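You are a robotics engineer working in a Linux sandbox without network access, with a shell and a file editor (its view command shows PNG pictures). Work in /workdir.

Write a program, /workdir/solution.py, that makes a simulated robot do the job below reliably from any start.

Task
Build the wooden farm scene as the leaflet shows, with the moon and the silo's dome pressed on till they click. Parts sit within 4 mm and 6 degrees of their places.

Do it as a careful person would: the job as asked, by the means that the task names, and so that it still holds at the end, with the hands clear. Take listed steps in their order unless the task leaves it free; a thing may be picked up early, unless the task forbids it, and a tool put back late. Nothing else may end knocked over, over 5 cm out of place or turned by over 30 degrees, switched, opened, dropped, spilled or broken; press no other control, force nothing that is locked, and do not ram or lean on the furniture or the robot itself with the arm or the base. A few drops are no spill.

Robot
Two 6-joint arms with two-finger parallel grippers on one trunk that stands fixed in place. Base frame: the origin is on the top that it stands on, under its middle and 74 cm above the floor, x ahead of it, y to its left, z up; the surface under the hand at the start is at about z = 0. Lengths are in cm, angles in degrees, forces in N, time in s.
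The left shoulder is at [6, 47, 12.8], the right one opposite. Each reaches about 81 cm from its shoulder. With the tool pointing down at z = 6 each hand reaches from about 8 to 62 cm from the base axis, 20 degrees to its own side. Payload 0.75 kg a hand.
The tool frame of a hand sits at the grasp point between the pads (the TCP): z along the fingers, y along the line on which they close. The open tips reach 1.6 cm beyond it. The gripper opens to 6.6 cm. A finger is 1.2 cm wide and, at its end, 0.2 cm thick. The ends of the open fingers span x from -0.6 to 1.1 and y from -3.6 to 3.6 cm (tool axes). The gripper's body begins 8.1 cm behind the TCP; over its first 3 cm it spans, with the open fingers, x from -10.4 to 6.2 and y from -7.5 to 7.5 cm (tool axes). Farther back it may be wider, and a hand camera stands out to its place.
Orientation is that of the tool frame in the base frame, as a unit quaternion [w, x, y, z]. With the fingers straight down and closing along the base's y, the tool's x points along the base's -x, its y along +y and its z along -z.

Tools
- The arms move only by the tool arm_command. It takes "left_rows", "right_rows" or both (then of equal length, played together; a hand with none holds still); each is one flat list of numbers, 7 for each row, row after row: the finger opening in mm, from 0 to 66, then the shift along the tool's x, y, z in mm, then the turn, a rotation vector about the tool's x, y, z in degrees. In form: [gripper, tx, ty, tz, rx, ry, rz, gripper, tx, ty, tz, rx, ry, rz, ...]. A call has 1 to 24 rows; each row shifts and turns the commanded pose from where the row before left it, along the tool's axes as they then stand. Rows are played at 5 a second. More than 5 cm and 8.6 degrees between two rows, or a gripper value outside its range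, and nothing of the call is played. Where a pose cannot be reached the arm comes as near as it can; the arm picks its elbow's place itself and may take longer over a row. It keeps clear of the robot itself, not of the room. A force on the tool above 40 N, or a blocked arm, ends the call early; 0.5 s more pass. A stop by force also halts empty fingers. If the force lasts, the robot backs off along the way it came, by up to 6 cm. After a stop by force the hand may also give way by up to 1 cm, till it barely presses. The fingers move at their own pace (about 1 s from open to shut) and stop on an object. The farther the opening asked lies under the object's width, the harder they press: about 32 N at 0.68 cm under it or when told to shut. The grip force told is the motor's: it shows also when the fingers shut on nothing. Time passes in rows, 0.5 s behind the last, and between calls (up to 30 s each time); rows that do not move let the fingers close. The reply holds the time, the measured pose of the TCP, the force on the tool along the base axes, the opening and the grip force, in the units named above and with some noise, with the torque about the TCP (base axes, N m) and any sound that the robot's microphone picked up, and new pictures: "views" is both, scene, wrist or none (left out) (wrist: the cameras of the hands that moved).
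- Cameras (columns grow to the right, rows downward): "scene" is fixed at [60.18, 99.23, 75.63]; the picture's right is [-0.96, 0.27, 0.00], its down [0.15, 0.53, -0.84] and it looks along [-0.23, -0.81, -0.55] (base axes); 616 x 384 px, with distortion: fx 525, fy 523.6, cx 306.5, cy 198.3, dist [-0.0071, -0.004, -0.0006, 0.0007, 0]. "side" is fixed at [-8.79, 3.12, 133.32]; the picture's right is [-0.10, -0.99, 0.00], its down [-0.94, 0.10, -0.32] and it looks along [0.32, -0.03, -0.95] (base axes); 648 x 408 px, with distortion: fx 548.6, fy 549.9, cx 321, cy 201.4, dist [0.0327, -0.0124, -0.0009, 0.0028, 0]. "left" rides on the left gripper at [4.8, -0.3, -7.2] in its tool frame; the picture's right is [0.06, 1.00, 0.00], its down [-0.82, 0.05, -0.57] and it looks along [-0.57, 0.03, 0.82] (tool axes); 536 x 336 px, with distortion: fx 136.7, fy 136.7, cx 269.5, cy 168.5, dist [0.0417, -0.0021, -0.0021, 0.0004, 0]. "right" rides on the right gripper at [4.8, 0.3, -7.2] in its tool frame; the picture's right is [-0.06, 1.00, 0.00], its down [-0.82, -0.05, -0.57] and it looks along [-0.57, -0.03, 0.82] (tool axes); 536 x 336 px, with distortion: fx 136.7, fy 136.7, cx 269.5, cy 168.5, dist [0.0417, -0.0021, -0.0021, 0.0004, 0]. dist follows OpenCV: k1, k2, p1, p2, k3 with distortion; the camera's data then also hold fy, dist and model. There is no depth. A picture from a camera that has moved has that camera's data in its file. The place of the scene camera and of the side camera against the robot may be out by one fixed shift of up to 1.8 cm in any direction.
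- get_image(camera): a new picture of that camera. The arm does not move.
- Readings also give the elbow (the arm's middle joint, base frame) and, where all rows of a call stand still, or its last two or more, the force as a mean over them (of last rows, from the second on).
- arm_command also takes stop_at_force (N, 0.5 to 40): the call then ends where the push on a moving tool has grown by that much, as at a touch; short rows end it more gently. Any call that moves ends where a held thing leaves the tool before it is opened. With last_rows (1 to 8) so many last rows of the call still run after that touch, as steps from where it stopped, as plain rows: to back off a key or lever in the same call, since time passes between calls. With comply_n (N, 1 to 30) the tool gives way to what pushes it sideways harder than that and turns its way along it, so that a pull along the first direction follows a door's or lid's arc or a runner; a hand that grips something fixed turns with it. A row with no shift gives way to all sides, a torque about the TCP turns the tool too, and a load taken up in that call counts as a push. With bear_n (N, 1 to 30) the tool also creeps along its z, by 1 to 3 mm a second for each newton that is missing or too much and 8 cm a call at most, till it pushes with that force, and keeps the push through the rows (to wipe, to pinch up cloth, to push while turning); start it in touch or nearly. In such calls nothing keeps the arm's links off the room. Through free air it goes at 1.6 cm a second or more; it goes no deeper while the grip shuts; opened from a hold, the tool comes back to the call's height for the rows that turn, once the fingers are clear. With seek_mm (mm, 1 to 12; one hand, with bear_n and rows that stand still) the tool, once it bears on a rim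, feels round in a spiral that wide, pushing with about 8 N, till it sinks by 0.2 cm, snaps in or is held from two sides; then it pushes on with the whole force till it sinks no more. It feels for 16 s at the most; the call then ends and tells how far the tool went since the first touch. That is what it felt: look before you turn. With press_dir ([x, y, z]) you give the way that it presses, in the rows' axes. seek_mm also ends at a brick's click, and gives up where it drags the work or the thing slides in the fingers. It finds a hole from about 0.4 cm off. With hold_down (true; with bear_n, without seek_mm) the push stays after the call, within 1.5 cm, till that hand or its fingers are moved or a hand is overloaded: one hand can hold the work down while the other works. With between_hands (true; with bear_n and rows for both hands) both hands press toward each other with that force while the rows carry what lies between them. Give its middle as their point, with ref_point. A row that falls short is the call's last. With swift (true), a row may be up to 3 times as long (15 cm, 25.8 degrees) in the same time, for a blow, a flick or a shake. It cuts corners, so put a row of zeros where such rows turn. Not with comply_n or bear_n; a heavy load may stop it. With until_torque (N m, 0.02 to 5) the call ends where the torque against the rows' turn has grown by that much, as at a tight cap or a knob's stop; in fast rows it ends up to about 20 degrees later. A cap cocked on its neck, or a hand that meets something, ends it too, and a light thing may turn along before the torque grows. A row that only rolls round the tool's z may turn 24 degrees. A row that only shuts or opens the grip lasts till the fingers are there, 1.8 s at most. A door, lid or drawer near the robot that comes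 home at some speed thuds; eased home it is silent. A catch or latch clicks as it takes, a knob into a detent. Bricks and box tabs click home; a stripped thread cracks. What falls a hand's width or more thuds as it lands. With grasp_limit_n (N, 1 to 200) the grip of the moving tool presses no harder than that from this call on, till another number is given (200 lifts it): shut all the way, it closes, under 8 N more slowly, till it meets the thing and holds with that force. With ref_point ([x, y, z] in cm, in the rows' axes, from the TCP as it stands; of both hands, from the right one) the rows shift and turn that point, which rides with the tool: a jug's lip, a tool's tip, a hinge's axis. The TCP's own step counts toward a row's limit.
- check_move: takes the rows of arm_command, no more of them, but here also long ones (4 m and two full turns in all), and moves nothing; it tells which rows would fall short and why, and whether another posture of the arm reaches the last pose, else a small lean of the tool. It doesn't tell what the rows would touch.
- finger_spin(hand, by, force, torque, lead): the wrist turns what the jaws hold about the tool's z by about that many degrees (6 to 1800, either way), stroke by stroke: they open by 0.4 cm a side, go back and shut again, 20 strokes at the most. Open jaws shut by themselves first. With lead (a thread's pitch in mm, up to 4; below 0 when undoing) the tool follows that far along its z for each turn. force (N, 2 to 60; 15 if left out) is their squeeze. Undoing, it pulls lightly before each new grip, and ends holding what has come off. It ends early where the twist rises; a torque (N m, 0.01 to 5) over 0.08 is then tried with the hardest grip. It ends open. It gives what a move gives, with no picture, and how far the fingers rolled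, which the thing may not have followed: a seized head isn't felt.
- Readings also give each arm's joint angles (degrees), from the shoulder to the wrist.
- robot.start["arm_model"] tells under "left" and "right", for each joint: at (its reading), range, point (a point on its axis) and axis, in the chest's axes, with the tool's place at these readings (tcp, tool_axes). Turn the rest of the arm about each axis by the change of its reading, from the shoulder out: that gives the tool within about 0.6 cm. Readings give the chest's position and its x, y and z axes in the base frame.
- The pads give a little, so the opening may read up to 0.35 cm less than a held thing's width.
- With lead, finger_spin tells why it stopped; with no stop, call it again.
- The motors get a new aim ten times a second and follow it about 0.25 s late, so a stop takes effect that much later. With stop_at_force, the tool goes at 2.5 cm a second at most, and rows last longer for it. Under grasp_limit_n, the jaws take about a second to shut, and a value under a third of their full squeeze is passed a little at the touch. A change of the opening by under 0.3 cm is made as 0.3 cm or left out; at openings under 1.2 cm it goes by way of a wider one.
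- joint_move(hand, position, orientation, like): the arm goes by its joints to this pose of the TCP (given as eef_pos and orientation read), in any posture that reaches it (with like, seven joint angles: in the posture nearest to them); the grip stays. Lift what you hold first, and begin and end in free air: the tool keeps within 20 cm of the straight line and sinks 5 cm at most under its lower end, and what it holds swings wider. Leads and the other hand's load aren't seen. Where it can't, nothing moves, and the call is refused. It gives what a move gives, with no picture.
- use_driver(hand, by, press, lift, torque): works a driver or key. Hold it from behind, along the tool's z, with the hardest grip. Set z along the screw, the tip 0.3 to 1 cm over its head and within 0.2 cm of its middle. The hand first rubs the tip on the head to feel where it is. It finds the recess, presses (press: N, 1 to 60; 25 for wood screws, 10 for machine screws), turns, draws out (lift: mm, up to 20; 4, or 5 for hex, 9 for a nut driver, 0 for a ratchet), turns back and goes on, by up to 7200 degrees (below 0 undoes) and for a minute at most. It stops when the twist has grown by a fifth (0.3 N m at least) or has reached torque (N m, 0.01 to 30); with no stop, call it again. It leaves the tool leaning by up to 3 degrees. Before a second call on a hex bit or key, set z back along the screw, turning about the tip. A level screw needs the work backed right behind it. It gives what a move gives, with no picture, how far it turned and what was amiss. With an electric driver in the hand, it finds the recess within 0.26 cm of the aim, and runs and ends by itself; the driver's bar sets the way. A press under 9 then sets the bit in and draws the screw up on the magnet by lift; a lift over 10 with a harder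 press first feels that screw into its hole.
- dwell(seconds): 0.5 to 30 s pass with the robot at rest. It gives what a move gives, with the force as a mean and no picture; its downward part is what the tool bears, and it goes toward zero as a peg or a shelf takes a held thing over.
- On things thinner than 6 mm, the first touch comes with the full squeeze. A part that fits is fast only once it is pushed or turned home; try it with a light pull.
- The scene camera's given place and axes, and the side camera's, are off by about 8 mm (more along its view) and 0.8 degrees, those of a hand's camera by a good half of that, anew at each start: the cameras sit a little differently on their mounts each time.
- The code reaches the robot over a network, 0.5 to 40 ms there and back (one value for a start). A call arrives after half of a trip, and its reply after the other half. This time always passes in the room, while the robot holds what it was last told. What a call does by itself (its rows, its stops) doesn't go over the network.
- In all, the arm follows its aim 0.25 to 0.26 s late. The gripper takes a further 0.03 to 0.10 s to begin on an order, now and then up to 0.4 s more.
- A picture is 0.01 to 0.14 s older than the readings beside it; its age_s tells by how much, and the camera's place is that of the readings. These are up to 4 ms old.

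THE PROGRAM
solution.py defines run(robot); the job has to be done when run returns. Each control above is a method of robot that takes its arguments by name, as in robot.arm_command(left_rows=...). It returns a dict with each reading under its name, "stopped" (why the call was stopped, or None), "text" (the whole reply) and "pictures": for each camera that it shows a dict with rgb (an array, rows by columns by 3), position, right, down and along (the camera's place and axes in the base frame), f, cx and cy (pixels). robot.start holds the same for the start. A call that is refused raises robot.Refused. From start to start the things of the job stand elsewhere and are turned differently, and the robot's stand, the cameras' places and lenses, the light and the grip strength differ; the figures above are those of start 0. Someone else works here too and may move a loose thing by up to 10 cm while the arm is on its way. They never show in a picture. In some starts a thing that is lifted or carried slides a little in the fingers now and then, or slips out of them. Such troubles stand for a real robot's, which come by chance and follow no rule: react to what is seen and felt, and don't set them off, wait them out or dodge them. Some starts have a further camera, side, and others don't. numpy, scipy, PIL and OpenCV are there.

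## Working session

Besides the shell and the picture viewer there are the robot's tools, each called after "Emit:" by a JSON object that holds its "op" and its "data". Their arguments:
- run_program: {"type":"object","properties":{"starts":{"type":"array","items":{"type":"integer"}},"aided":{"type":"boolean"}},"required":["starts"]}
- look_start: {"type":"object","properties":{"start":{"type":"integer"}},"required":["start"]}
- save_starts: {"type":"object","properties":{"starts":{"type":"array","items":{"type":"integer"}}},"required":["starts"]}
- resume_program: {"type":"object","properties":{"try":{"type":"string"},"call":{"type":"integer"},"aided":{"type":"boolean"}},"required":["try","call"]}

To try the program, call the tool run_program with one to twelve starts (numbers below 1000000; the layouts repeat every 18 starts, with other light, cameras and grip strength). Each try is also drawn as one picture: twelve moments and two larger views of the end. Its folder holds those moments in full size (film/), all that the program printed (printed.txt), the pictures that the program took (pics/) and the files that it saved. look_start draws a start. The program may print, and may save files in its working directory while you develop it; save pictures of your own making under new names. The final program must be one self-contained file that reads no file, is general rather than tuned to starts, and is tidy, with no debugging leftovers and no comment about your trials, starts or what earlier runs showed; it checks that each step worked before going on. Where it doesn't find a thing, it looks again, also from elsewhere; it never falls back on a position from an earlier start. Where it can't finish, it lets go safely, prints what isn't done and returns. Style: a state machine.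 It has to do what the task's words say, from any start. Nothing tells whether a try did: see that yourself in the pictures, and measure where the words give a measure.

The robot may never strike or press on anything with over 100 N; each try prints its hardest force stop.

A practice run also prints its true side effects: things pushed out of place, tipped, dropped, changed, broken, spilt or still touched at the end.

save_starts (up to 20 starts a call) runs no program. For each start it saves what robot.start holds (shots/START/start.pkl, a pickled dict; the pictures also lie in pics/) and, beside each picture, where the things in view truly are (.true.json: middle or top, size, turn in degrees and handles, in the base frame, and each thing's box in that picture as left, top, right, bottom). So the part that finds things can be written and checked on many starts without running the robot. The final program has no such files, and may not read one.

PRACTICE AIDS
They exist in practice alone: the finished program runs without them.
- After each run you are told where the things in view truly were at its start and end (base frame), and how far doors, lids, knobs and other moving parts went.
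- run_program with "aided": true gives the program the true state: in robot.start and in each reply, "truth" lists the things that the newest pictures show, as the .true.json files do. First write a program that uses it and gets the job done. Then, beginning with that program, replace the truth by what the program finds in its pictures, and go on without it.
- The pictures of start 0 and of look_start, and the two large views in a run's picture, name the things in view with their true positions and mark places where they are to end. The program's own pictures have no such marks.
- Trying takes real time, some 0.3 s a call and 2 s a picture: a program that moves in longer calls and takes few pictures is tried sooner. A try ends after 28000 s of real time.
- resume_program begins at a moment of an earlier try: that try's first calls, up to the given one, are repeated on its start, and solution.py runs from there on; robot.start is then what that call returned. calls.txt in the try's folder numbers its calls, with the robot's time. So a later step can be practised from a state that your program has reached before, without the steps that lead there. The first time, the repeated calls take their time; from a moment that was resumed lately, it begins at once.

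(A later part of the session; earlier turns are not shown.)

```bash
cd /workdir/dev; cat src/h_job.py
```

```text
# ---------------------------------------------------------------- the job

State = Enum("State", "CALIBRATE SURVEY CHOOSE TURN LOCATE PLAN PICK HAND_OVER SET_DOWN CARRY INSERT PRESS CLAMP SQUEEZE RELEASE CHECK INSPECT RECOVER GIVE_UP FINISH DONE")
PATIENCE = 5


class Groping:
    """Where a seat is likely to be, around where it was seen, after the touches that missed it."""

    def __init__(self, middle=(0, 0)):
        self.spots = np.mgrid[-0.4:0.41:0.02, -0.4:0.41:0.02].transpose(1, 2, 0)
        self.odds = (1 + (norm(self.spots - middle) / 0.16) ** 2) ** -3

    def chances(self):
        chances = cv2.GaussianBlur(self.odds, (0, 0), 2.5)
        return chances / chances.max()

    def best(self):
        return self.spots.reshape(-1, 2)[self.chances().argmax()]

    def worth(self, spot):
        return self.chances().flat[norm(self.spots - spot).argmin()]

    def missed(self, spot):
        self.odds *= 1 - 0.75 * np.exp(-0.5 * (norm(self.spots - spot) / 0.06) ** 2)


class Job:
    def __init__(self, robot):
        self.scene = Scene()
        self.plinth, self.parts = self.scene.plinth, self.scene.parts
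        self.rig = Rig(robot, self.scene.bodies)
        self.arms = list(self.rig.arms.values())
        self.state, self.part, self.calibrated = State.CALIBRATE, None, False
        self.sightings, self.setbacks, self.trouble = [], Counter(), None
        self.mishaps = Setback, robot.Refused, ValueError

    def step(self):
        try:
            self.state = getattr(self, self.state.name.lower())()
        except self.mishaps as mishap:
            note("SETBACK", self.state.name, self.part and self.part.name, mishap, "" if isinstance(mishap, Setback) else traceback.format_exc()[-700:])
            self.trouble = mishap if self.state is not State.RECOVER else self.trouble
            self.setbacks[self.part] += 1
            self.state = State.RECOVER if self.setbacks[self.part] <= PATIENCE else State.GIVE_UP

    def listen(self):
        """Whether the part has been heard to click."""
        self.part.clicked |= self.rig.heard and self.part.name in CLICKING
        self.rig.heard = False
        return self.part.clicked

    @property
    def elsewhere(self):
        """By how many degrees to go round for a look, so that no two attempts see a part from the same side."""
        return (0, 30, -30, 60, -60)[self.setbacks[self.part] % 5]

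    def sight(self, arm, shots):
        self.rig.park(self.rig.other(arm))
        outward = self.outward(arm, self.plinth.centre)
        for azimuth, slant, distance, roll in shots:
            if self.rig.face(arm, self.plinth.pose[:3, 3], heading(outward + azimuth, slant), distance, roll):
                guess = sight_plinth(self.rig.view(arm), self.plinth.shape, self.plinth.pose if self.sightings else None)
                if guess:
                    first = self.plinth.pose if self.sightings else guess.pose
                    self.sightings.append((arm, arm.motors, guess.edges[0]))
                    self.plinth.pose, misses = calibrate(self.arms, self.sightings, first)
                    if misses.max() > 0.6:
                        raise Setback("the views of the plinth do not agree")
        if sum(owner is arm for owner, _, _ in self.sightings) < 2:
            raise Setback("the plinth is not found")
        note("misses", misses.max(), len(misses))

    def find_rack(self):
        scene = self.scene
        for arm, read, edges in self.sightings:
            edges.view.pose, edges.view.slack = arm.frames(read + arm.offsets)[-1] @ arm.mount, (0.04, 0.15)
        guess = sight_rack([edges.view for _, _, edges in self.sightings], self.parts, [(self.plinth.shape, self.plinth.pose)])
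        note("rack", guess.quality, len(self.sightings))
        if guess.quality < 0.3:
            raise Setback("the boards are not found")
        for body in (scene.rack, scene.mat, scene.leaflet, scene.bag):
            body.pose = guess.pose
        for name, at in RACK.items():
            self.parts[name].pose = guess.pose @ shift(*at, MAT)

    def calibrate(self):
        scene, rig = self.scene, self.rig
        patches = [green_patch(rig.view(arm, rig.robot.start["pictures"][arm.hand])) for arm in self.arms]
        area, place = max(patches, key=lambda patch: patch[0])
        self.plinth.pose = place if area > 60 and not self.setbacks else shift(35, self.elsewhere / 3, DECK)
        self.sightings = []
        for arm in self.arms[::-1]:
            self.sight(arm, [(0, 15, 31, 0), (70, 35, 34, 80), (-70, 35, 34, -80), (0, 45, 38, 20)])
        self.find_rack()
        del scene.unseen[1:]
        for arm in self.arms:
            self.sight(arm, [(0, 0, 20, -100), (90, 40, 22, 0), (-90, 40, 22, 0), (0, 30, 21, 120)])
            arm.tint = colour_cast([edges for owner, _, edges in self.sightings if owner is arm], self.plinth.pose)
        self.find_rack()
        self.calibrated = True
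        return State.SURVEY

    def sweep(self, points, most):
        """Views that show each of these points twice, as far as so many views can."""
        rig, views, others = self.rig, [], self.scene.things()
        wanted, near = np.full(len(points), 2.0), norm(points[:, None] - points) < 11
        for _ in range(most):
            cluster = near[(near @ wanted ** 2).argmax()]
            if (wanted[cluster] ** 2).sum() < 10:
                break
            spot = np.average(points[cluster], 0, wanted[cluster] ** 2)
            arm = min(self.arms, key=lambda a: norm(a.shoulder - spot))
            rig.park(rig.other(arm))
            way = heading(self.outward(arm, spot) + 50 * (-1) ** len(views) + self.elsewhere, 20)
            if rig.face(arm, spot, way, 26, shown=lambda eye: np.average(unhidden(eye, points[cluster], others), 0, wanted[cluster])):
                view = rig.view(arm)
                eye = view.pose[:3, 3]
                wanted -= view.inside(view.project(points), 20) * unhidden(eye, points, view.screens + others, 0.3) * (norm(points - eye) < 38)
                views.append(view)
            wanted = np.maximum(wanted - 0.3 * cluster, 0)
        return views

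    def survey(self):
        """Looks for the parts that have no known pose: first where they are likely to be, then all over the table."""
        scene, views = self.scene, []
        points = scene.ground(pitch=3) + 1.5 * EZ
        likely = norm((points - self.last_seen)[:, :2]) < 16 if self.part else apply(inv(scene.rack.pose), points)[:, 0] > 14
        for region, least in ((likely, PLAIN), (~likely, PLAIN), (likely, LIKE)):
            if scene.missing:
                views += self.sweep(points[region], 14)
                scene.unseen = []
                scene.identify(views, least)
        if scene.missing:
            raise Setback(f"the {scene.missing[0].name} is not found")
        return State.CHOOSE

    @staticmethod
    def outward(arm, point):
        return np.arctan2(*(point - arm.shoulder)[1::-1]) / DEG

    @property
    def due(self):
        return [part for part in self.parts.values() if not part.seated]

    def choose(self):
        """The leaflet's next part; but first the plinth has to face the robot, and nothing may be left behind it."""
        self.part, *later = self.due or [None]
        if not self.part:
            return State.INSPECT
        if self.part.name == "sky" and abs(self.scene.askew) > SQUARE:
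            self.part = next(iter(self.scene.swing()[1]), None)
        elif self.part.name == "sky":
            self.part = next((p for p in later if p.pose is not None and self.scene.shut_in(p, self.arms)), self.part)
        return State.LOCATE if self.part else State.TURN

    def find_plinth(self, views):
        """Measures the plinth anew. Returns by how many cm it has moved."""
        before = self.plinth.pose
        if not self.scene.refind_plinth(views):
            raise Setback("the plinth is not where it was")
        return norm(apply(self.plinth.pose - before, self.plinth.shape.corners)).max()

    def turn(self):
        """Takes the plinth by its back edge and slides it round, as far as one grasp allows."""
        rig, plinth = self.rig, self.plinth
        path = self.scene.swing()[0]
        arm, grasp, count = towing(self.arms, path, Obstacles(self.scene.things(plinth)))
        note("NB tow", arm.hand, count, len(path), round(180 - tilt_of(grasp)))
        rig.park(rig.other(arm))
        rig.grip(arm, WIDEST)
        if not count or not rig.travel(arm, arm.solve(plinth.pose @ grasp @ shift(z=-STAND_OFF))):
            raise Setback("there is no way to the plinth")
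        if self.find_plinth([rig.view(arm)]) > 1:
            raise Setback("the plinth has moved")
        tool = plinth.pose @ shift(y=0.28) @ grasp
        for back in (STAND_OFF, 3.5, 2.2, 1.5, 1.1, 0.5, 0):
            rig.steer(arm, tool @ shift(z=-back))
        rig.grip(arm, 0)
        note("grip", arm.width, arm.squeeze, gap(inv(plinth.pose @ grasp) @ arm.tool, np.eye(4)) / DEGS)
        for place in path[(count - 1) % 2:count:2]:
            if abs(arm.width - PLINTH_SPAN) > 0.4 or arm.tool[2, 3] > tool[2, 3] + 0.4:
                break
            rig.steer(arm, place @ grasp, blind=True)
            plinth.pose = level(arm.tool @ inv(grasp), DECK)
            note("tow", gap(place @ grasp, arm.tool) / DEGS, arm.width, arm.force)
        self.let_go(arm, PLINTH_SPAN + 0.3)
        rig.grip(arm, WIDEST)
        self.find_plinth([rig.view(arm)])
        if norm(gap(plinth.pose, path[0]) * [1, 1, 0, 0, 0, 20]) < 2:
            raise Setback("the plinth does not turn")
        return State.CHOOSE

    def look_at(self, arm, part, way, distance=19, also=()):
        """A close view of a part from about this way, or None."""
        other = self.rig.other(arm)
        screens = self.scene.things(part) + other.bodies()
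        points = apply(part.pose, part.shape.points[::len(part.shape.points) // 30])
        if self.rig.face(arm, part.centre, way, distance, shown=lambda eye: unhidden(eye, points, screens).mean(), also=also):
            return self.rig.view(arm)

    def locate(self):
        """Measures the part from close by, and looks around if it is not where it was."""
        part, scene = self.part, self.scene
        if part.pose is None:
            return State.SURVEY
        arm = min(self.arms, key=lambda a: norm(a.shoulder - part.centre))
        self.rig.park(self.rig.other(arm))
        outward = self.outward(arm, part.centre)
        if part.name in SLOTS:
            outward = yaw_of(part.pose) + 90
        if part.name in FRONTS:
            outward += wrap(yaw_of(part.pose) + 90 - outward, 180)
        self.views = []
        for side in (45, -45, 0, 100, -100):
            self.views += filter(None, [self.look_at(arm, part, heading(outward + side + self.elsewhere / 2, 45), 15 + part.shape.radius)])
            if len(self.views) < 2:
                continue
            guess = refind(part, self.views, scene.things(part))
            note("located", resemblance(guess, part.colour), guess.change / DEGS)
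            if resemblance(guess, part.colour) < (0.3 if part.name in RACK else LIKE):
                return self.look_around()
            part.pose = guess.pose
            evidence = front_evidence(part, self.views, scene.things(part)) if part.name in FRONTS else 1
            if abs(evidence) > 0.1:
                part.pose = part.pose @ turn(EZ, 180 * (evidence < 0))
                if part is self.due[0] and part.misfit[0] < 2.5:
                    self.measure(self.views, Guess(part.shape, part.pose, (0.3, 0.3, 0.5, 4, 4, 4)))
                    if not self.listen() and part.perched:
                        return State.PRESS
                    part.seated = part.sits_right
                return State.CHOOSE if part.seated else State.PLAN
        raise Setback(f"the {part.name} cannot be seen well")

    def look_around(self):
        part, scene = self.part, self.scene
        ground = scene.ground(part)
        merit, place = search(part, self.views, ground[norm(ground - part.centre) < 15], scene.things(part))
        note("around", merit)
        self.last_seen, part.pose = part.centre, place if merit > PLAIN else None
        raise Setback(f"the {part.name} is not where it was")

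    def plan(self):
        part = self.part
        if self.listen():
            raise Setback(f"the {part.name} has clicked but is not seen at its place")
        target = self.scene.target(part)
        for arm in self.arms if part.name == "moon" and part.carrier.seated else ():
            clamp = self.clamp_stance(self.rig.other(arm), [])
            if clamp:
                target.special[arm] = target.obstacles.plus(clamp.arm.bodies(clamp.arm.solve(clamp.tool), WIDEST))
        self.way = self.scene.way(part, self.arms, target, part is not self.due[0])
        self.setbacks[part] += bool(self.way and self.way.aside)
        if not self.way or self.setbacks[part] > PATIENCE:
            raise Setback(f"no hand can bring the {part.name} to its place")
        self.take, self.put = self.way.take, self.way.put
        note("plan", self.take.arm.hand, self.put.arm.hand, self.way.aside, self.way.cost, 180 - tilt_of(self.put.tool), self.put.opening)
        return self.onward if self.scene.held else State.PICK

    @property
    def onward(self):
        return State.SET_DOWN if self.way.aside else State.HAND_OVER if self.way.between else State.CARRY

    def clamp_stance(self, arm, bodies, spots=((0, 0),)):
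        """How this arm can get its fingers round the sky and one of these spots of the moon, clear of these bodies."""
        sky = self.parts["sky"]
        station = Station([sky.pose], Obstacles(self.scene.things(sky, self.parts["moon"]) + bodies), 0 * EZ)
        found = carries([arm], grasps(sky, [(apply(MOON_PEG, (*spot, 1)), EY, 4.2) for spot in spots]), [station])
        return found[0][1][0] if found else None

    def seize(self, stance):
        """Closes the fingers on the part, after a last look from just before it."""
        part, rig, arm, grasp = self.part, self.rig, stance.arm, stance.grasp
        rig.grip(arm, WIDEST)
        if not rig.travel(arm, arm.solve(part.pose @ grasp.tool @ shift(z=-STAND_OFF))):
            raise Setback(f"there is no way to the {part.name}")
        rig.steer(arm, part.pose @ grasp.tool @ shift(z=-STAND_OFF))
        guess = Guess(part.shape, part.pose, (0.3, 0.3, 0.1, 1, 1, 3), shift(*part.centre))
        fit([rig.view(arm)] + self.views, [guess], self.scene.things(part), (3, 2, 1.5))
        note("again", guess.quality, guess.edges[0].borne_out, guess.edges[0].boldness.sum(), guess.change / DEGS)
        if guess.edges[0].borne_out < 0.3 * guess.edges[0].boldness.sum():
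            raise Setback(f"the {part.name} is not where it was")
        tool = guess.pose @ grasp.tool
        rig.grip(arm, stance.opening)
        for back in (3.5, 2.2, 1.2, 0.5, 0):
            rig.steer(arm, tool @ shift(z=-back))
< truncated lines 289-370 >
...hape.points[::len(part.shape.points) // 30])
        home = arm.bodies(arm.solve(self.over(0), within=False))
        if not self.rig.face(other, (part.centre + part.pose[:3, 3]) / 2, way, 13 + 0.6 * part.shape.radius,
                             shown=lambda eye: unhidden(eye, points, screens).mean(), also=home, room=2):
            raise Setback(f"the {part.name} cannot be seen at its place")

    def find_in_hand(self, arm, views):
        """Measures how the part lies in this hand: as before, unless the views tell otherwise. Returns a guess to refine."""
        part, others = self.part, self.scene.things()
        firm, loose = (0.12, 0.04, 0.12, 0.7, 1.2, 0.7), (0.4, 0.04, 0.4, 0.7, 5, 0.7)
        guess = best_fit(views, part.shape, [arm.tool @ arm.hold], firm, others, arm.tool)
        for reach in (0.3, 0.9):
            slides = [shift(x, 0, z) for x, z in [(0, 0), *circle(0, 0, reach, 6)]] + [turn(EY, k * 20 * reach) for k in (-2, -1, 1, 2)]
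            moved = best_fit(views, part.shape, [arm.tool @ slide @ arm.hold for slide in slides], loose, others, arm.tool)
            note("stick", guess.quality, guess.expected, moved.quality, moved.expected)
            guess = moved if moved.quality > guess.quality + 0.05 and moved.borne_out > guess.borne_out else guess
            if guess.quality > 0.5:
                break
        note("in hand", guess.quality, guess.expected, gap(inv(arm.tool) @ guess.pose @ inv(arm.hold), np.eye(4)) / DEGS)
        if guess.quality < 0.28:
            raise Setback(f"the {part.name} is not seen in the hand")
        arm.hold = squared(inv(arm.tool) @ guess.pose, inv(arm.grasp.tool))
        part.pose = arm.tool @ arm.hold
        return Guess(part.shape, part.pose, firm, arm.tool)

    def measure(self, views, guess):
        """Fits a guess of the part together with what it goes onto."""
        part, scene = self.part, self.scene
        under = {self.plinth: Guess(self.plinth.shape, self.plinth.pose, (0.4, 0.4, 0.15, 0.3, 0.3, 1))}
        under.setdefault(part.carrier, Guess(part.carrier.shape, part.carrier.pose, part.carrier.play, part.carrier.pose))
        fit(views, list(under.values()), scene.things(part, *under) + [(part.shape, part.pose)], (8, 5, 3, 3))
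        fit(views, [guess, *under.values()], scene.things(part, *under), (3, 2, 1.5))
        note("measure", guess.quality, guess.change / DEGS, *[x for g in under.values() for x in (g.quality, g.change / DEGS)][-2:])
        note("pq", under[self.plinth].quality, under[self.plinth].expected, under[part.carrier].quality, under[part.carrier].expected)
        if under[self.plinth].quality < 0.4 and self.find_plinth(views) > 0.5:
            raise Setback("the plinth has moved")
        for body, found in under.items():
            scene.move(body, found.pose)
        part.pose = guess.pose

    def both_views(self):
        views = [self.rig.view(self.put.arm), self.rig.view(self.rig.other(self.put.arm))]
        views[0].slack, views[1].slack = (0.01, 0.03), (0.1, 0.25)
        return views

    def align(self):
        """Measures, with both cameras, the held part against what it goes onto."""
        arm, views = self.put.arm, self.both_views()
        self.measure(views, self.find_in_hand(arm, views))
        arm.hold = inv(arm.tool) @ self.part.pose
        home = arm.bodies(arm.solve(self.over(0), within=False))
        if not arm.reaches(self.over(0)) or Obstacles(self.scene.things()).clearance(home, 0.1) < -0.35:
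            raise Setback(f"the {self.part.name} has shifted in the fingers")

    @property
    def offset(self):
        """Where the held part is in the axes of its seat."""
        return (inv(self.part.goal) @ self.part.pose)[:3, 3]

    def hover(self, groping):
        """Brings the part just over a likely spot."""
        part, rig, arm = self.part, self.rig, self.put.arm
        spot, axes = groping.best(), part.goal[:3, :3]
        for height in (0.75, 0.45):
            rig.steer(arm, self.over(part.depth + height, *spot))
        for enough in np.linspace(0.85, 0.4, 8):
            height = self.offset[2] - part.depth
            if height < 0.02 or (enough < 0.8 and arm.lag @ axes[:, 2] < -0.25) or (height < 0.24 and groping.worth(self.offset[:2]) > enough):
                break
            lowered = arm.solve(shift(*axes[:, 2] * 0.7 * min(0, 0.16 - height)) @ arm.tool, within=False)
            rig.follow(arm, [lowered + arm.nimble(part.pose[:3, 3]) @ axes[:, :2] @ (spot - self.offset[:2]) * 0.7])

    def sink(self):
        """Lowers the part till it bears, only lightly if that is on the rim; tells whether it is home."""
        part, rig, arm = self.part, self.rig, self.put.arm
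        start, height, up = arm.tool, self.offset[2], part.goal[:3, 2]
        arm.meant = arm.q
        for aim in np.arange(max(part.depth - 0.3, height - 0.5), -0.9, -0.2):
            before = self.offset[2]
            rig.steer(arm, shift(*up * (aim - height)) @ start, blind=True)
            now = self.offset[2]
            enough = 0.3 if abs(now - part.depth + 0.01) < 0.06 else 0.45 if now < 0.2 else 0.8
            if now - aim > enough + 0.3 * (before - now > 0.05):
                break
        return self.offset[2] < (0.45 if part.name == "dome" else 0.2)

    def gone_in(self):
        """Looks whether the part has sunk into its seat, rather than given way in the fingers."""
        arm = self.put.arm
        self.rig.relax(arm)
        views = self.both_views()
        with contextlib.suppress(Setback):
            self.measure(views, self.find_in_hand(arm, views))
        arm.hold = inv(arm.tool) @ self.part.pose
        note("gone in" if norm(self.offset) < 0.6 and self.part.misfit[1] < 10 else "NB not in", self.offset, *self.part.misfit)
        return norm(self.offset) < 0.6 and self.part.misfit[1] < 10

    def insert(self):
        part, rig, arm = self.part, self.rig, self.put.arm
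        self.observe()
        # A sinking hand strays away from its shoulder.
        groping = Groping(0.04 * unit(apply(inv(part.goal), arm.shoulder)[:2]))
        for _ in range(20):
            self.align()
            self.hover(groping)
            spot = self.offset
            home = self.sink()
            note("hop", spot - [0, 0, part.depth], self.offset - [0, 0, part.depth])
            if home and self.gone_in():
                return State.RELEASE
            groping.missed((spot + self.offset)[:2] / 2)
            rig.steer(arm, shift(*part.goal[:3, 2] * (part.depth + 1.1 - self.offset[2])) @ arm.tool, blind=True)
        raise Setback(f"the {part.name} does not go in")

    def press(self):
        """Sets both fingertips on the dome and pushes, harder and harder and straight down, till it clicks."""
        part, rig = self.part, self.rig
        touches = [Grasp(shift(z=0.85) @ turn(EY, 180 + slant) @ shift(-0.3, 0, -1.3 - TIP), (None, EY, 1.3), abs(slant) / 8)
                   for slant in range(-12, 13, 4)]
        found = carries(self.arms, touches, [Station(part.goal @ part.turns, Obstacles(self.scene.things(part)), 0 * EZ)])
        if not found:
            raise Setback("no hand can press on the dome")
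        arm, home = found[0][1][0].arm, found[0][1][0].tool
        rig.park(rig.other(arm))
        if not rig.travel(arm, arm.solve(home @ shift(z=-STAND_OFF))):
            raise Setback("there is no way to the dome")
        rig.grip(arm, touches[0].width)
        for height in (3.5, 2.2, 1.4, 0.9, 0.5):
            rig.steer(arm, shift(z=height) @ home)
        while not self.listen() and arm.lag[2] > -9 and arm.force[2] < 35 and norm(gap(home, arm.tool)[:3]) < 0.9:
            drift = gap(home, arm.tool)
            rig.steer(arm, nudge(arm.frames(arm.meant)[-1], 0.7 * drift * [1, 1, 0, 1, 1, 1] - [0, 0, 0.4, 0, 0, 0]), blind=True)
            note("press", gap(arm.tool, home)[:3], arm.lag, arm.force, arm.width)
        note("NB snap" if part.clicked else "NB no snap", round(arm.lag[2], 1), arm.force[2])
        for height in (0.5, 2, STAND_OFF):
            rig.steer(arm, shift(z=height) @ home, blind=True)
        rig.grip(arm, WIDEST)
        if not part.clicked:
            raise Setback("the dome does not click")
        return State.CHECK

    def straddle(self, stance):
        if not stance or not self.rig.travel(stance.arm, stance.arm.solve(stance.tool @ shift(z=-8))):
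            raise Setback("a hand cannot get round the moon")
        self.rig.grip(stance.arm, WIDEST)
        for back in (8, 5, 3, 1.5, 0.6, 0):
            self.rig.steer(stance.arm, stance.tool @ shift(z=-back))
        return stance

    def clamp(self):
        """The moon tips the sky back in its slot, and the free hand closes gently on the two, till the peg enters."""
        part, sky, rig, arm = self.part, self.part.carrier, self.rig, self.put.arm
        helper = rig.other(arm)
        for _ in range(3):
            self.observe()
            self.align()
            sky.pose = sky.pose @ turn(EX, -1.5 - gap(inv(sky.goal) @ sky.pose, np.eye(4))[3] / DEG)
            rig.steer(arm, self.over(part.depth + 0.9))
            self.jaws = self.straddle(self.clamp_stance(helper, arm.bodies(arm.solve(self.over(0), within=False))))
            groping = Groping((0, -0.02))
            for _ in range(6):
                self.hover(groping)
                spot = self.offset
                for opening in (2.9, 2.55, 2.2):
                    rig.grip(helper, opening)
                note("hop", spot - [0, 0, part.depth], helper.width)
                if helper.width < 2.3:
                    return State.SQUEEZE
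                groping.missed(spot[:2])
                rig.grip(helper, self.jaws.opening)
                rig.steer(arm, self.over(part.depth + 0.9), blind=True)
            rig.steer(arm, self.over(part.depth + 1.6))
            self.let_go(helper, self.jaws.opening, self.jaws.tool)
            sky.pose = sky.pose @ turn(EX, 1.5)
        raise Setback("the moon does not go onto its peg")

    def squeeze(self):
        """Presses the moon and the sky together between the fingers, if need be of both hands, so that the plinth feels no push."""
        rig, arm, helper = self.rig, self.put.arm, self.jaws.arm
        rig.grip(helper, 0)
        note("clamped" if self.listen() else "NB no snap", helper.width, helper.squeeze)
        self.let_go(arm, self.put.opening)
        self.scene.held = None
        if not self.listen():
            second = self.straddle(self.clamp_stance(arm, helper.bodies(), circle(0, 0, 1.3, 8)))
            rig.grip(arm, 0)
            note("NB second", self.listen(), arm.width, helper.width)
            self.let_go(arm, second.opening, second.tool)
        self.let_go(helper, self.jaws.opening, self.jaws.tool)
        self.part.carrier.pose = self.part.carrier.goal
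        return State.CHECK

    def release(self):
        self.let_go(self.put.arm, self.put.opening, self.over(self.offset[2]))
        self.scene.held = None
        return State.CHECK

    def check(self):
        part, views = self.part, self.both_views()
        guess = best_fit(views, part.shape, [part.goal @ self.spin, part.pose], (0.3, 0.3, 0.5, 4, 4, 4), self.scene.things(part))
        self.measure(views, guess)
        note("CHECK", guess.quality, self.offset, *part.misfit)
        if not self.listen() and part.perched:
            return State.PRESS
        if not part.sits_right or (guess.quality < 0.35 and not part.clicked):
            raise Setback(f"the {part.name} does not sit right")
        part.seated = True
        return State.CHOOSE

    def inspect(self):
        """Looks over the finished scene; a part that is no longer at its place becomes due again."""
        rig, scene, views = self.rig, self.scene, []
        for arm in self.arms:
            rig.park(rig.other(arm))
            for azimuth, slant in ((self.outward(arm, self.plinth.centre), 45), (yaw_of(self.plinth.pose) + 90, 25)):
                if rig.face(arm, self.plinth.centre + 4 * EZ, heading(azimuth, slant), 24):
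                    views.append(rig.view(arm))
        self.find_plinth(views)
        for part in self.parts.values():
            guess = best_fit(views, part.shape, [part.pose @ turn(EZ, yaw) for yaw in (0, -3, 3)], part.play, scene.things(part), part.pose)
            note("NB final" if guess.quality < 0.45 else "final", part.name, guess.quality, guess.expected, gap(inv(part.goal) @ guess.pose, np.eye(4)) / DEGS)
            part.pose = guess.pose
            part.seated = part.clicked or guess.expected < 15 or (guess.quality > 0.25 and not part.twisted)
            if not part.seated:
                self.part = part
                raise Setback(f"the {part.name} is no longer at its place")
        return State.FINISH

    def recover(self):
        """Backs the hands out after a step that did not work, and takes the job up again."""
        rig, part = self.rig, self.part
        for arm in self.arms:
            if arm.load and (self.listen() or not arm.holding):
                arm.load, self.last_seen = None, part.centre
        holders = [arm for arm in self.arms if arm.load]
        if self.scene.held and not holders:
            self.scene.held = None
        for arm in sorted(self.arms, key=lambda a: a in holders):
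            if rig.obstacles(arm).clearance(arm.bodies(hold=arm.carried)) < 1:
                if arm in holders and (len(holders) == 1 or arm is self.put.arm):
                    rig.relax(arm)
                    self.lift(arm, 2.5 * (part.goal[:3, 2] if part.misfit[0] < 3 else EZ))
                else:
                    self.let_go(arm, arm.width + 0.8)
        if self.calibrated:
            self.scene.refind_plinth([rig.view(arm) for arm in self.arms])
        if part:
            return State.PLAN if holders else State.LOCATE
        return State.SURVEY if self.calibrated else State.CALIBRATE

    def give_up(self):
        """Says what is left, and sets down what is held: in a clearing, or else on what lies under it."""
        print(f"Stopped because {self.trouble}. Not done: {', '.join(part.name for part in self.due) or 'the last look'}.")
        with contextlib.suppress(*self.mishaps):
            self.recover()
            way = self.scene.held and self.scene.way_out(self.part, self.arms)
            if way:
                self.put = way.put
                self.set_down()
        for arm in self.arms:
            with contextlib.suppress(*self.mishaps):
                while arm.load and arm.lag[2] > -0.8:
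                    self.rig.steer(arm, shift(z=-0.5) @ arm.frames(arm.meant)[-1], blind=True)
            with contextlib.suppress(*self.mishaps):
                if arm.load:
                    self.let_go(arm, arm.width + 1)
        return State.FINISH

    def finish(self):
        for arm in 2 * self.arms:
            with contextlib.suppress(*self.mishaps):
                self.rig.park(arm)
        return State.DONE
```

```bash
cd /workdir/dev; sed -n 285,375p src/h_job.py; cat src/g_scene.py
```

```text
        tool = guess.pose @ grasp.tool
        rig.grip(arm, stance.opening)
        for back in (3.5, 2.2, 1.2, 0.5, 0):
            rig.steer(arm, tool @ shift(z=-back))
        rig.grip(arm, 0)
        note("grip", arm.width, arm.squeeze, gap(inv(tool) @ arm.tool, np.eye(4)) / DEGS)
        if abs(arm.width - grasp.width + 0.1) > 0.4:
            raise Setback(f"the fingers did not close on the {part.name}")
        arm.load, arm.grasp, arm.hold = part, grasp, squared(inv(arm.tool) @ guess.pose, inv(grasp.tool))
        self.scene.held = part

    def let_go(self, arm, opening, tool=None):
        """Opens the hand and backs it out from this pose, or else from where it is."""
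        self.rig.relax(arm)
        tool = arm.tool if tool is None else tool
        self.rig.grip(arm, opening)
        arm.load = None
        for back in (0, 0.5, 1.5, 3, STAND_OFF):
            if arm.reaches(tool @ shift(z=-back)):
                self.rig.steer(arm, tool @ shift(z=-back))

    def lift(self, arm, way):
        tool = arm.frames(arm.meant)[-1]
        for share in (0.12, 0.3, 0.5, 1):
            self.rig.steer(arm, shift(*way * share) @ tool, blind=True)

    def pick(self):
        arm = self.take.arm
        self.rig.park(self.rig.other(arm))
        self.part.pose = self.take.place
        self.seize(self.take)
        self.lift(arm, LIFT)
        return self.onward

    def set_down(self):
        part, rig, arm = self.part, self.rig, self.put.arm
        tool = self.put.place @ inv(arm.hold)
        if not rig.travel(arm, arm.solve(shift(*LIFT) @ tool)):
            raise Setback(f"there is no way to a free spot for the {part.name}")
        for height in (2, 1, 0.5):
            rig.steer(arm, shift(z=height) @ tool)
        for height in np.arange(0.2, -1.3, -0.2):
            rig.steer(arm, shift(z=height) @ tool, blind=True)
            note("down", arm.lag)
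            if arm.lag[2] < -0.4:
                break
        self.let_go(arm, self.put.opening)
        self.scene.held = None
        return State.CHOOSE

    def hand_over(self):
        part, rig, (giving, taking) = self.part, self.rig, self.way.between
        giver, taker = giving.arm, taking.arm
        if not rig.travel(giver, giver.solve(giving.place @ inv(giver.hold))):
            raise Setback("there is no way to the other hand")
        side = giver.tool[:3, 1] * np.sign(giver.tool[:3, 1] @ (part.centre - taker.shoulder))
        self.views = list(filter(None, [self.look_at(taker, part, unit(side + 0.5 * taking.tool[:3, 2]), 17)]))
        self.find_in_hand(giver, self.views + [rig.view(giver)])
        self.seize(taking)
        self.let_go(giver, giving.opening)
        rig.park(giver)
        return State.CARRY

    def over(self, height, x=0, y=0):
        """The tool's pose with the held part this far above its seat."""
        return self.part.goal @ shift(x, y, height) @ self.spin @ inv(self.put.arm.hold)

    def carry(self):
        part, rig, arm = self.part, self.rig, self.put.arm
        self.spin = inv(part.goal) @ self.put.place
        if not any(rig.travel(arm, arm.solve(self.over(part.depth + height))) for height in (3, 2.2, 1.5)):
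            raise Setback(f"there is no way to the place of the {part.name}")
        for height in (min(2, self.offset[2] - part.depth), 1.3):
            rig.steer(arm, self.over(part.depth + height))
        return State.CLAMP if part.name == "moon" else State.INSERT

    def observe(self):
        """Brings the free hand's camera to where it sees the held part and its seat."""
        part, arm = self.part, self.put.arm
        other = self.rig.other(arm)
        side = arm.tool[:3, 1] * [1, 1, 0]
        back = self.plinth.pose[:3, 1]
        way = unit(side * np.sign(side @ (back + 0.5 * unit(part.centre - other.shoulder))) + 0.4 * back - 0.8 * EZ)
        way = apply(turn(EZ, self.elsewhere), way)
        screens = self.scene.things() + arm.bodies()
        points = apply(part.pose, part.shape.points[::len(part.shape.points) // 30])
        home = arm.bodies(arm.solve(self.over(0), within=False))
        if not self.rig.face(other, (part.centre + part.pose[:3, 3]) / 2, way, 13 + 0.6 * part.shape.radius,
                             shown=lambda eye: unhidden(eye, points, screens).mean(), also=home, room=2):
            raise Setback(f"the {part.name} cannot be seen at its place")



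# ---------------------------------------------------------------- what stands where

SQUARE = 8
BUILDING_SITE = np.array([33, 0.5, DECK])


class Scene:
    """What is known of the things on the table. unseen is room that has not been looked at yet."""

    def __init__(self):
        self.plinth = Body(plinth_shape())
        self.parts = kit(self.plinth)
        self.rack, self.mat, self.leaflet, self.bag = (Body(shape) for shape in (rack_shape(), *table_things()))
        self.fixed, self.held = fixtures(), None
        self.unseen = [(Shape().box(width, depth, 0, height, "table", at).done(50), np.eye(4)) for *at, width, depth, height in
                       ((40, 0, 72, 80, 10), (80, 0, 40, 200, 30), (45, 0, 60, 90, 17), (25, -66, 120, 10, 80))]

    def things(self, *without):
        known = [self.plinth, self.rack, self.mat, self.leaflet, self.bag, *self.parts.values()]
        return self.fixed + [(b.shape, b.pose) for b in known if b.pose is not None and b is not self.held and b not in without]

    def bodies(self):
        return self.things() + self.unseen

    @property
    def missing(self):
        return [part for part in self.parts.values() if part.pose is None]

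    def move(self, body, place):
        """Notes a new pose for a body and for all that is seated on it."""
        for part in self.parts.values():
            if part.seated and part.carrier is body:
                self.move(part, place @ inv(body.pose) @ part.pose)
        body.pose = place

    def refind_plinth(self, views):
        """Fits the plinth, with all that stands on it, where it was or else round about; tells whether it is found."""
        plinth, built = self.plinth, [part for part in self.parts.values() if part.seated]
        whole, others = Shape(), self.things(plinth, *built)
        for body in (plinth, *built):
            whole.join(body.shape, inv(plinth.pose) @ body.pose)
        guesses = [best_fit(views, whole.done(), [level(plinth.pose, DECK)], (1, 1, 0.03, 0.1, 0.1, 5), others)]
        for x, y in [(0, 0), *circle(0, 0, 5, 6), *circle(0, 0, 10, 12)] if guesses[0].quality < 0.55 else ():
            guesses.append(Guess(whole, shift(x, y) @ guesses[0].first, (3, 3, 0.03, 0.1, 0.1, 15)))
            fit(views, guesses[-1:], others, (30, 20, 12, 8, 5, 3, 2, 1.5), 3)
        best = max(guesses, key=lambda guess: guess.quality)
        note("plinth", guesses[0].quality, best.quality, gap(best.pose, plinth.pose) / DEGS)
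        found = best.quality > LIKE and best.expected > 80
        if found:
            self.move(plinth, best.pose)
        return found

    def ground(self, *without, pitch=0.7):
        """Points of the table, the mat and the plinth on which nothing is known to stand."""
        points = np.mgrid[3:68:pitch, -52:48:pitch, 0:1].reshape(3, -1).T
        points[:, 2] = MAT * (self.mat.shape.solids[0].distance(apply(inv(self.mat.pose), points + EZ * MAT / 2)) < 0)
        points[self.plinth.shape.solids[0].distance(apply(inv(self.plinth.pose), points + EZ)) < 0, 2] = DECK
        return points[distance(points + 0.8 * EZ, self.things(*without)) > 0.3]

    def identify(self, views, least):
        """Finds in these views the parts that have no pose, the plainest first."""
        found, fresh = {part: (1, None) for part in self.missing}, set()
        while found:
            part = max(found, key=lambda p: max(found[p][0], least * (p not in fresh)))
            merit, place = found[part]
            if part not in fresh:
                found[part] = search(part, views, self.ground(), self.things())
                fresh.add(part)
            elif merit < least:
                break
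            else:
                note("found", part.name, merit, len(views), place[:3, 3], round(tilt_of(place)))
                part.pose = found.pop(part)[1]
                fresh = {p for p in fresh & set(found) if found[p][0] > 0.7 and norm(apply(found[p][1], p.shape.centre) - part.centre) > 3}

    def clearings(self, part):
        """Poses in which a part would rest free on level ground, not behind the plinth, the roomiest first."""
        points = self.ground(part, pitch=3)
        room = distance(points + EZ, self.things(part, self.mat)[1:]) - part.shape.radius
        mat = self.mat.shape.solids[0]
        rim = np.abs((np.abs(apply(inv(self.mat.pose), points) - mat.centre) - (mat.high - mat.centre))[:, :2].max(1))
        merit = np.minimum(room, 5) - norm(points - (28, -24, 0)) / 12
        x, y, z = apply(inv(self.plinth.pose), points).T
        swept = np.minimum(np.hypot(x, y), norm(points - BUILDING_SITE)) < self.plinth.shape.radius + part.shape.radius + 2
        barred = swept if abs(self.askew) > SQUARE else (z > -1) | ((y > 8) & (np.abs(x) < 22))
        merit[(room < 1.5) | (rim < part.shape.radius) | barred] = -np.inf
        spots = []
        while len(spots) < 4 and np.isfinite(merit.max()):
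            spots.append(points[merit.argmax()])
            merit[norm(points - spots[-1]) < 7] = -np.inf
        stable = rests(part)[1:2] if part.name in HOLES else rests(part)[:None if tilt_of(part.pose) > 45 else 1]
        return [shift(*spot) @ turn(EZ, yaw) @ rest for rest in stable for spot in spots for yaw in range(0, 360, 15)]

    @property
    def askew(self):
        """By how many degrees the plinth has to turn to face the same way as the boards."""
        return wrap(yaw_of(self.rack.pose) - yaw_of(self.plinth.pose))

    def swing(self):
        """The poses through which the plinth best slides to face the robot, and the loose parts that are in its way."""
        def room(body, yaw, centres):
            skin = apply(body.pose, np.vstack([solid.skin for solid in body.shape.solids]))
            local = (skin[skin[:, 2] < DECK + 1, None] - centres) @ turn(EZ, yaw)[:3, :3]
            return norm(np.maximum(np.abs(local[..., :2]) - self.plinth.shape.solids[0].high[:2], 0)).min(0, initial=9)

        start = self.plinth.pose
        spots = start[:3, 3] + np.mgrid[-9:10, -9:10, 0:1].reshape(3, -1).T
        steps = norm(spots[:, None] - spots)
        steps[steps > 1.5] = np.inf
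        yaws = yaw_of(start) + np.pad(np.linspace(0, self.askew, int(abs(self.askew) / 5) + 2), 5, "edge")
        cost, before = np.where(norm(spots - start[:3, 3]) < 0.5, 0, np.inf), []
        for yaw in yaws:
            before.append((cost + steps).argmin(1))
            cost = (cost + steps).min(1)
            for name, body in (("rack", self.rack), *self.parts.items()):
                cost += (200 if name in ("rack", *RACK) else 20 if name in HOLES else 6) * np.maximum(0, 1 - room(body, yaw, spots) / 2.5) ** 2
        chain = [(cost + norm(spots - BUILDING_SITE) ** 2).argmin()]
        for links in before[:0:-1]:
            chain.insert(0, links[chain[0]])
        blocking = [part for part in self.parts.values() if min(room(part, yaw, spots[[k]]) for yaw, k in zip(yaws, chain)) < 1]
        return [shift(*spots[k]) @ turn(EZ, yaw) for yaw, k in zip(yaws, chain)], blocking

    def source(self, part, things):
        """The resting part amid these things, with the ground at the height at which the part was measured."""
        ground = self.fixed[0][0], self.mat.shape
        rise = distance(apply(part.pose, part.shape.corners), [thing for thing in things if thing[0] in ground]).min()
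        things = [(shape, shift(z=min(rise, 0.4) * (shape in ground)) @ T) for shape, T in things]
        return Station(part.pose @ part.turns, Obstacles(things), LIFT)

    def target(self, part):
        """The part's seat, amid the things as they will stand when its turn has come."""
        earlier = [p for p in itertools.takewhile(lambda p: p is not part, self.parts.values()) if not p.seated]
        obstacles = Obstacles(self.things(part, *earlier) + [(p.shape, p.goal) for p in earlier])
        return Station(part.goal @ part.turns, obstacles, part.goal[:3, 2] * (part.depth + 1.5))

    def shut_in(self, part, arms):
        """Whether the sky, once it stands, would make this part hard to take."""
        x, y, _ = apply(inv(self.plinth.pose), part.centre)
        if part.name in SLOTS or abs(x) > 18 or y < 8:
            return False
        target = self.target(part)
        found = carries(arms, grasps(part), [self.source(part, target.obstacles.bodies), target])
        return not found or found[0][0] > (7 if part.name in HOLES else 4.5)

    def way(self, part, arms, target, early):
        """The best way to bring a part, resting or held, to the target or first to a clearing; if early, only to a clearing."""
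        def each_pinch(station, most):
            return sum((carries([arm], [g for g in options if g.pinch is pinch], [station], most)
                        for arm in arms for pinch in part.pinches), [])

        options, obstacles = grasps(part), Obstacles(self.things(part))
        source = self.source(part, obstacles.bodies)
        holds = [Hold(arm, Grasp(inv(arm.hold), arm.grasp.pinch)) for arm in arms if arm.load]
        if early:
            ways = []
        elif holds:
            ways = [Way(cost, hold, put) for hold in holds for cost, (put,) in carries([hold.arm], [hold.grasp], [target])]
        else:
            ways = [Way(cost, *stances) for cost, stances in carries(arms, options, [source, target])]
        for most, bearable in ((10, 7), (200, 11)):
            if all(way.cost > bearable for way in ways):
                takes, puts = [(0, [hold]) for hold in holds] or each_pinch(source, most), each_pinch(target, most)
                for cost, (take, *between, put) in [] if early else relay(takes, puts, MEETINGS @ shift(*-part.shape.centre), obstacles, True):
                    ways.append(Way(cost, take, put, between))
                for cost, (take, put, *_) in [] if part.name in SLOTS else relay(takes, puts, self.clearings(part), obstacles, False):
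                    ways.append(Way(cost + 1, take, put, aside=True))
        if not ways and (early or holds):
            return self.way_out(part, arms)
        return min(ways, key=lambda way: way.cost, default=None)

    def way_out(self, part, arms):
        """Any way to bring a part, resting or held, to a clearing."""
        obstacles = Obstacles(self.things(part))
        stations, options = [Station([shift(z=0.4) @ T for T in self.clearings(part)], obstacles, LIFT)], grasps(part)
        if self.held:
            arms = [arm for arm in arms if arm.load]
            options = [Grasp(inv(arm.hold), arm.grasp.pinch) for arm in arms]
        else:
            stations.insert(0, self.source(part, obstacles.bodies))
        return next((Way(cost, stances[0], stances[-1], aside=True) for cost, stances in carries(arms, options, stations)), None)
```

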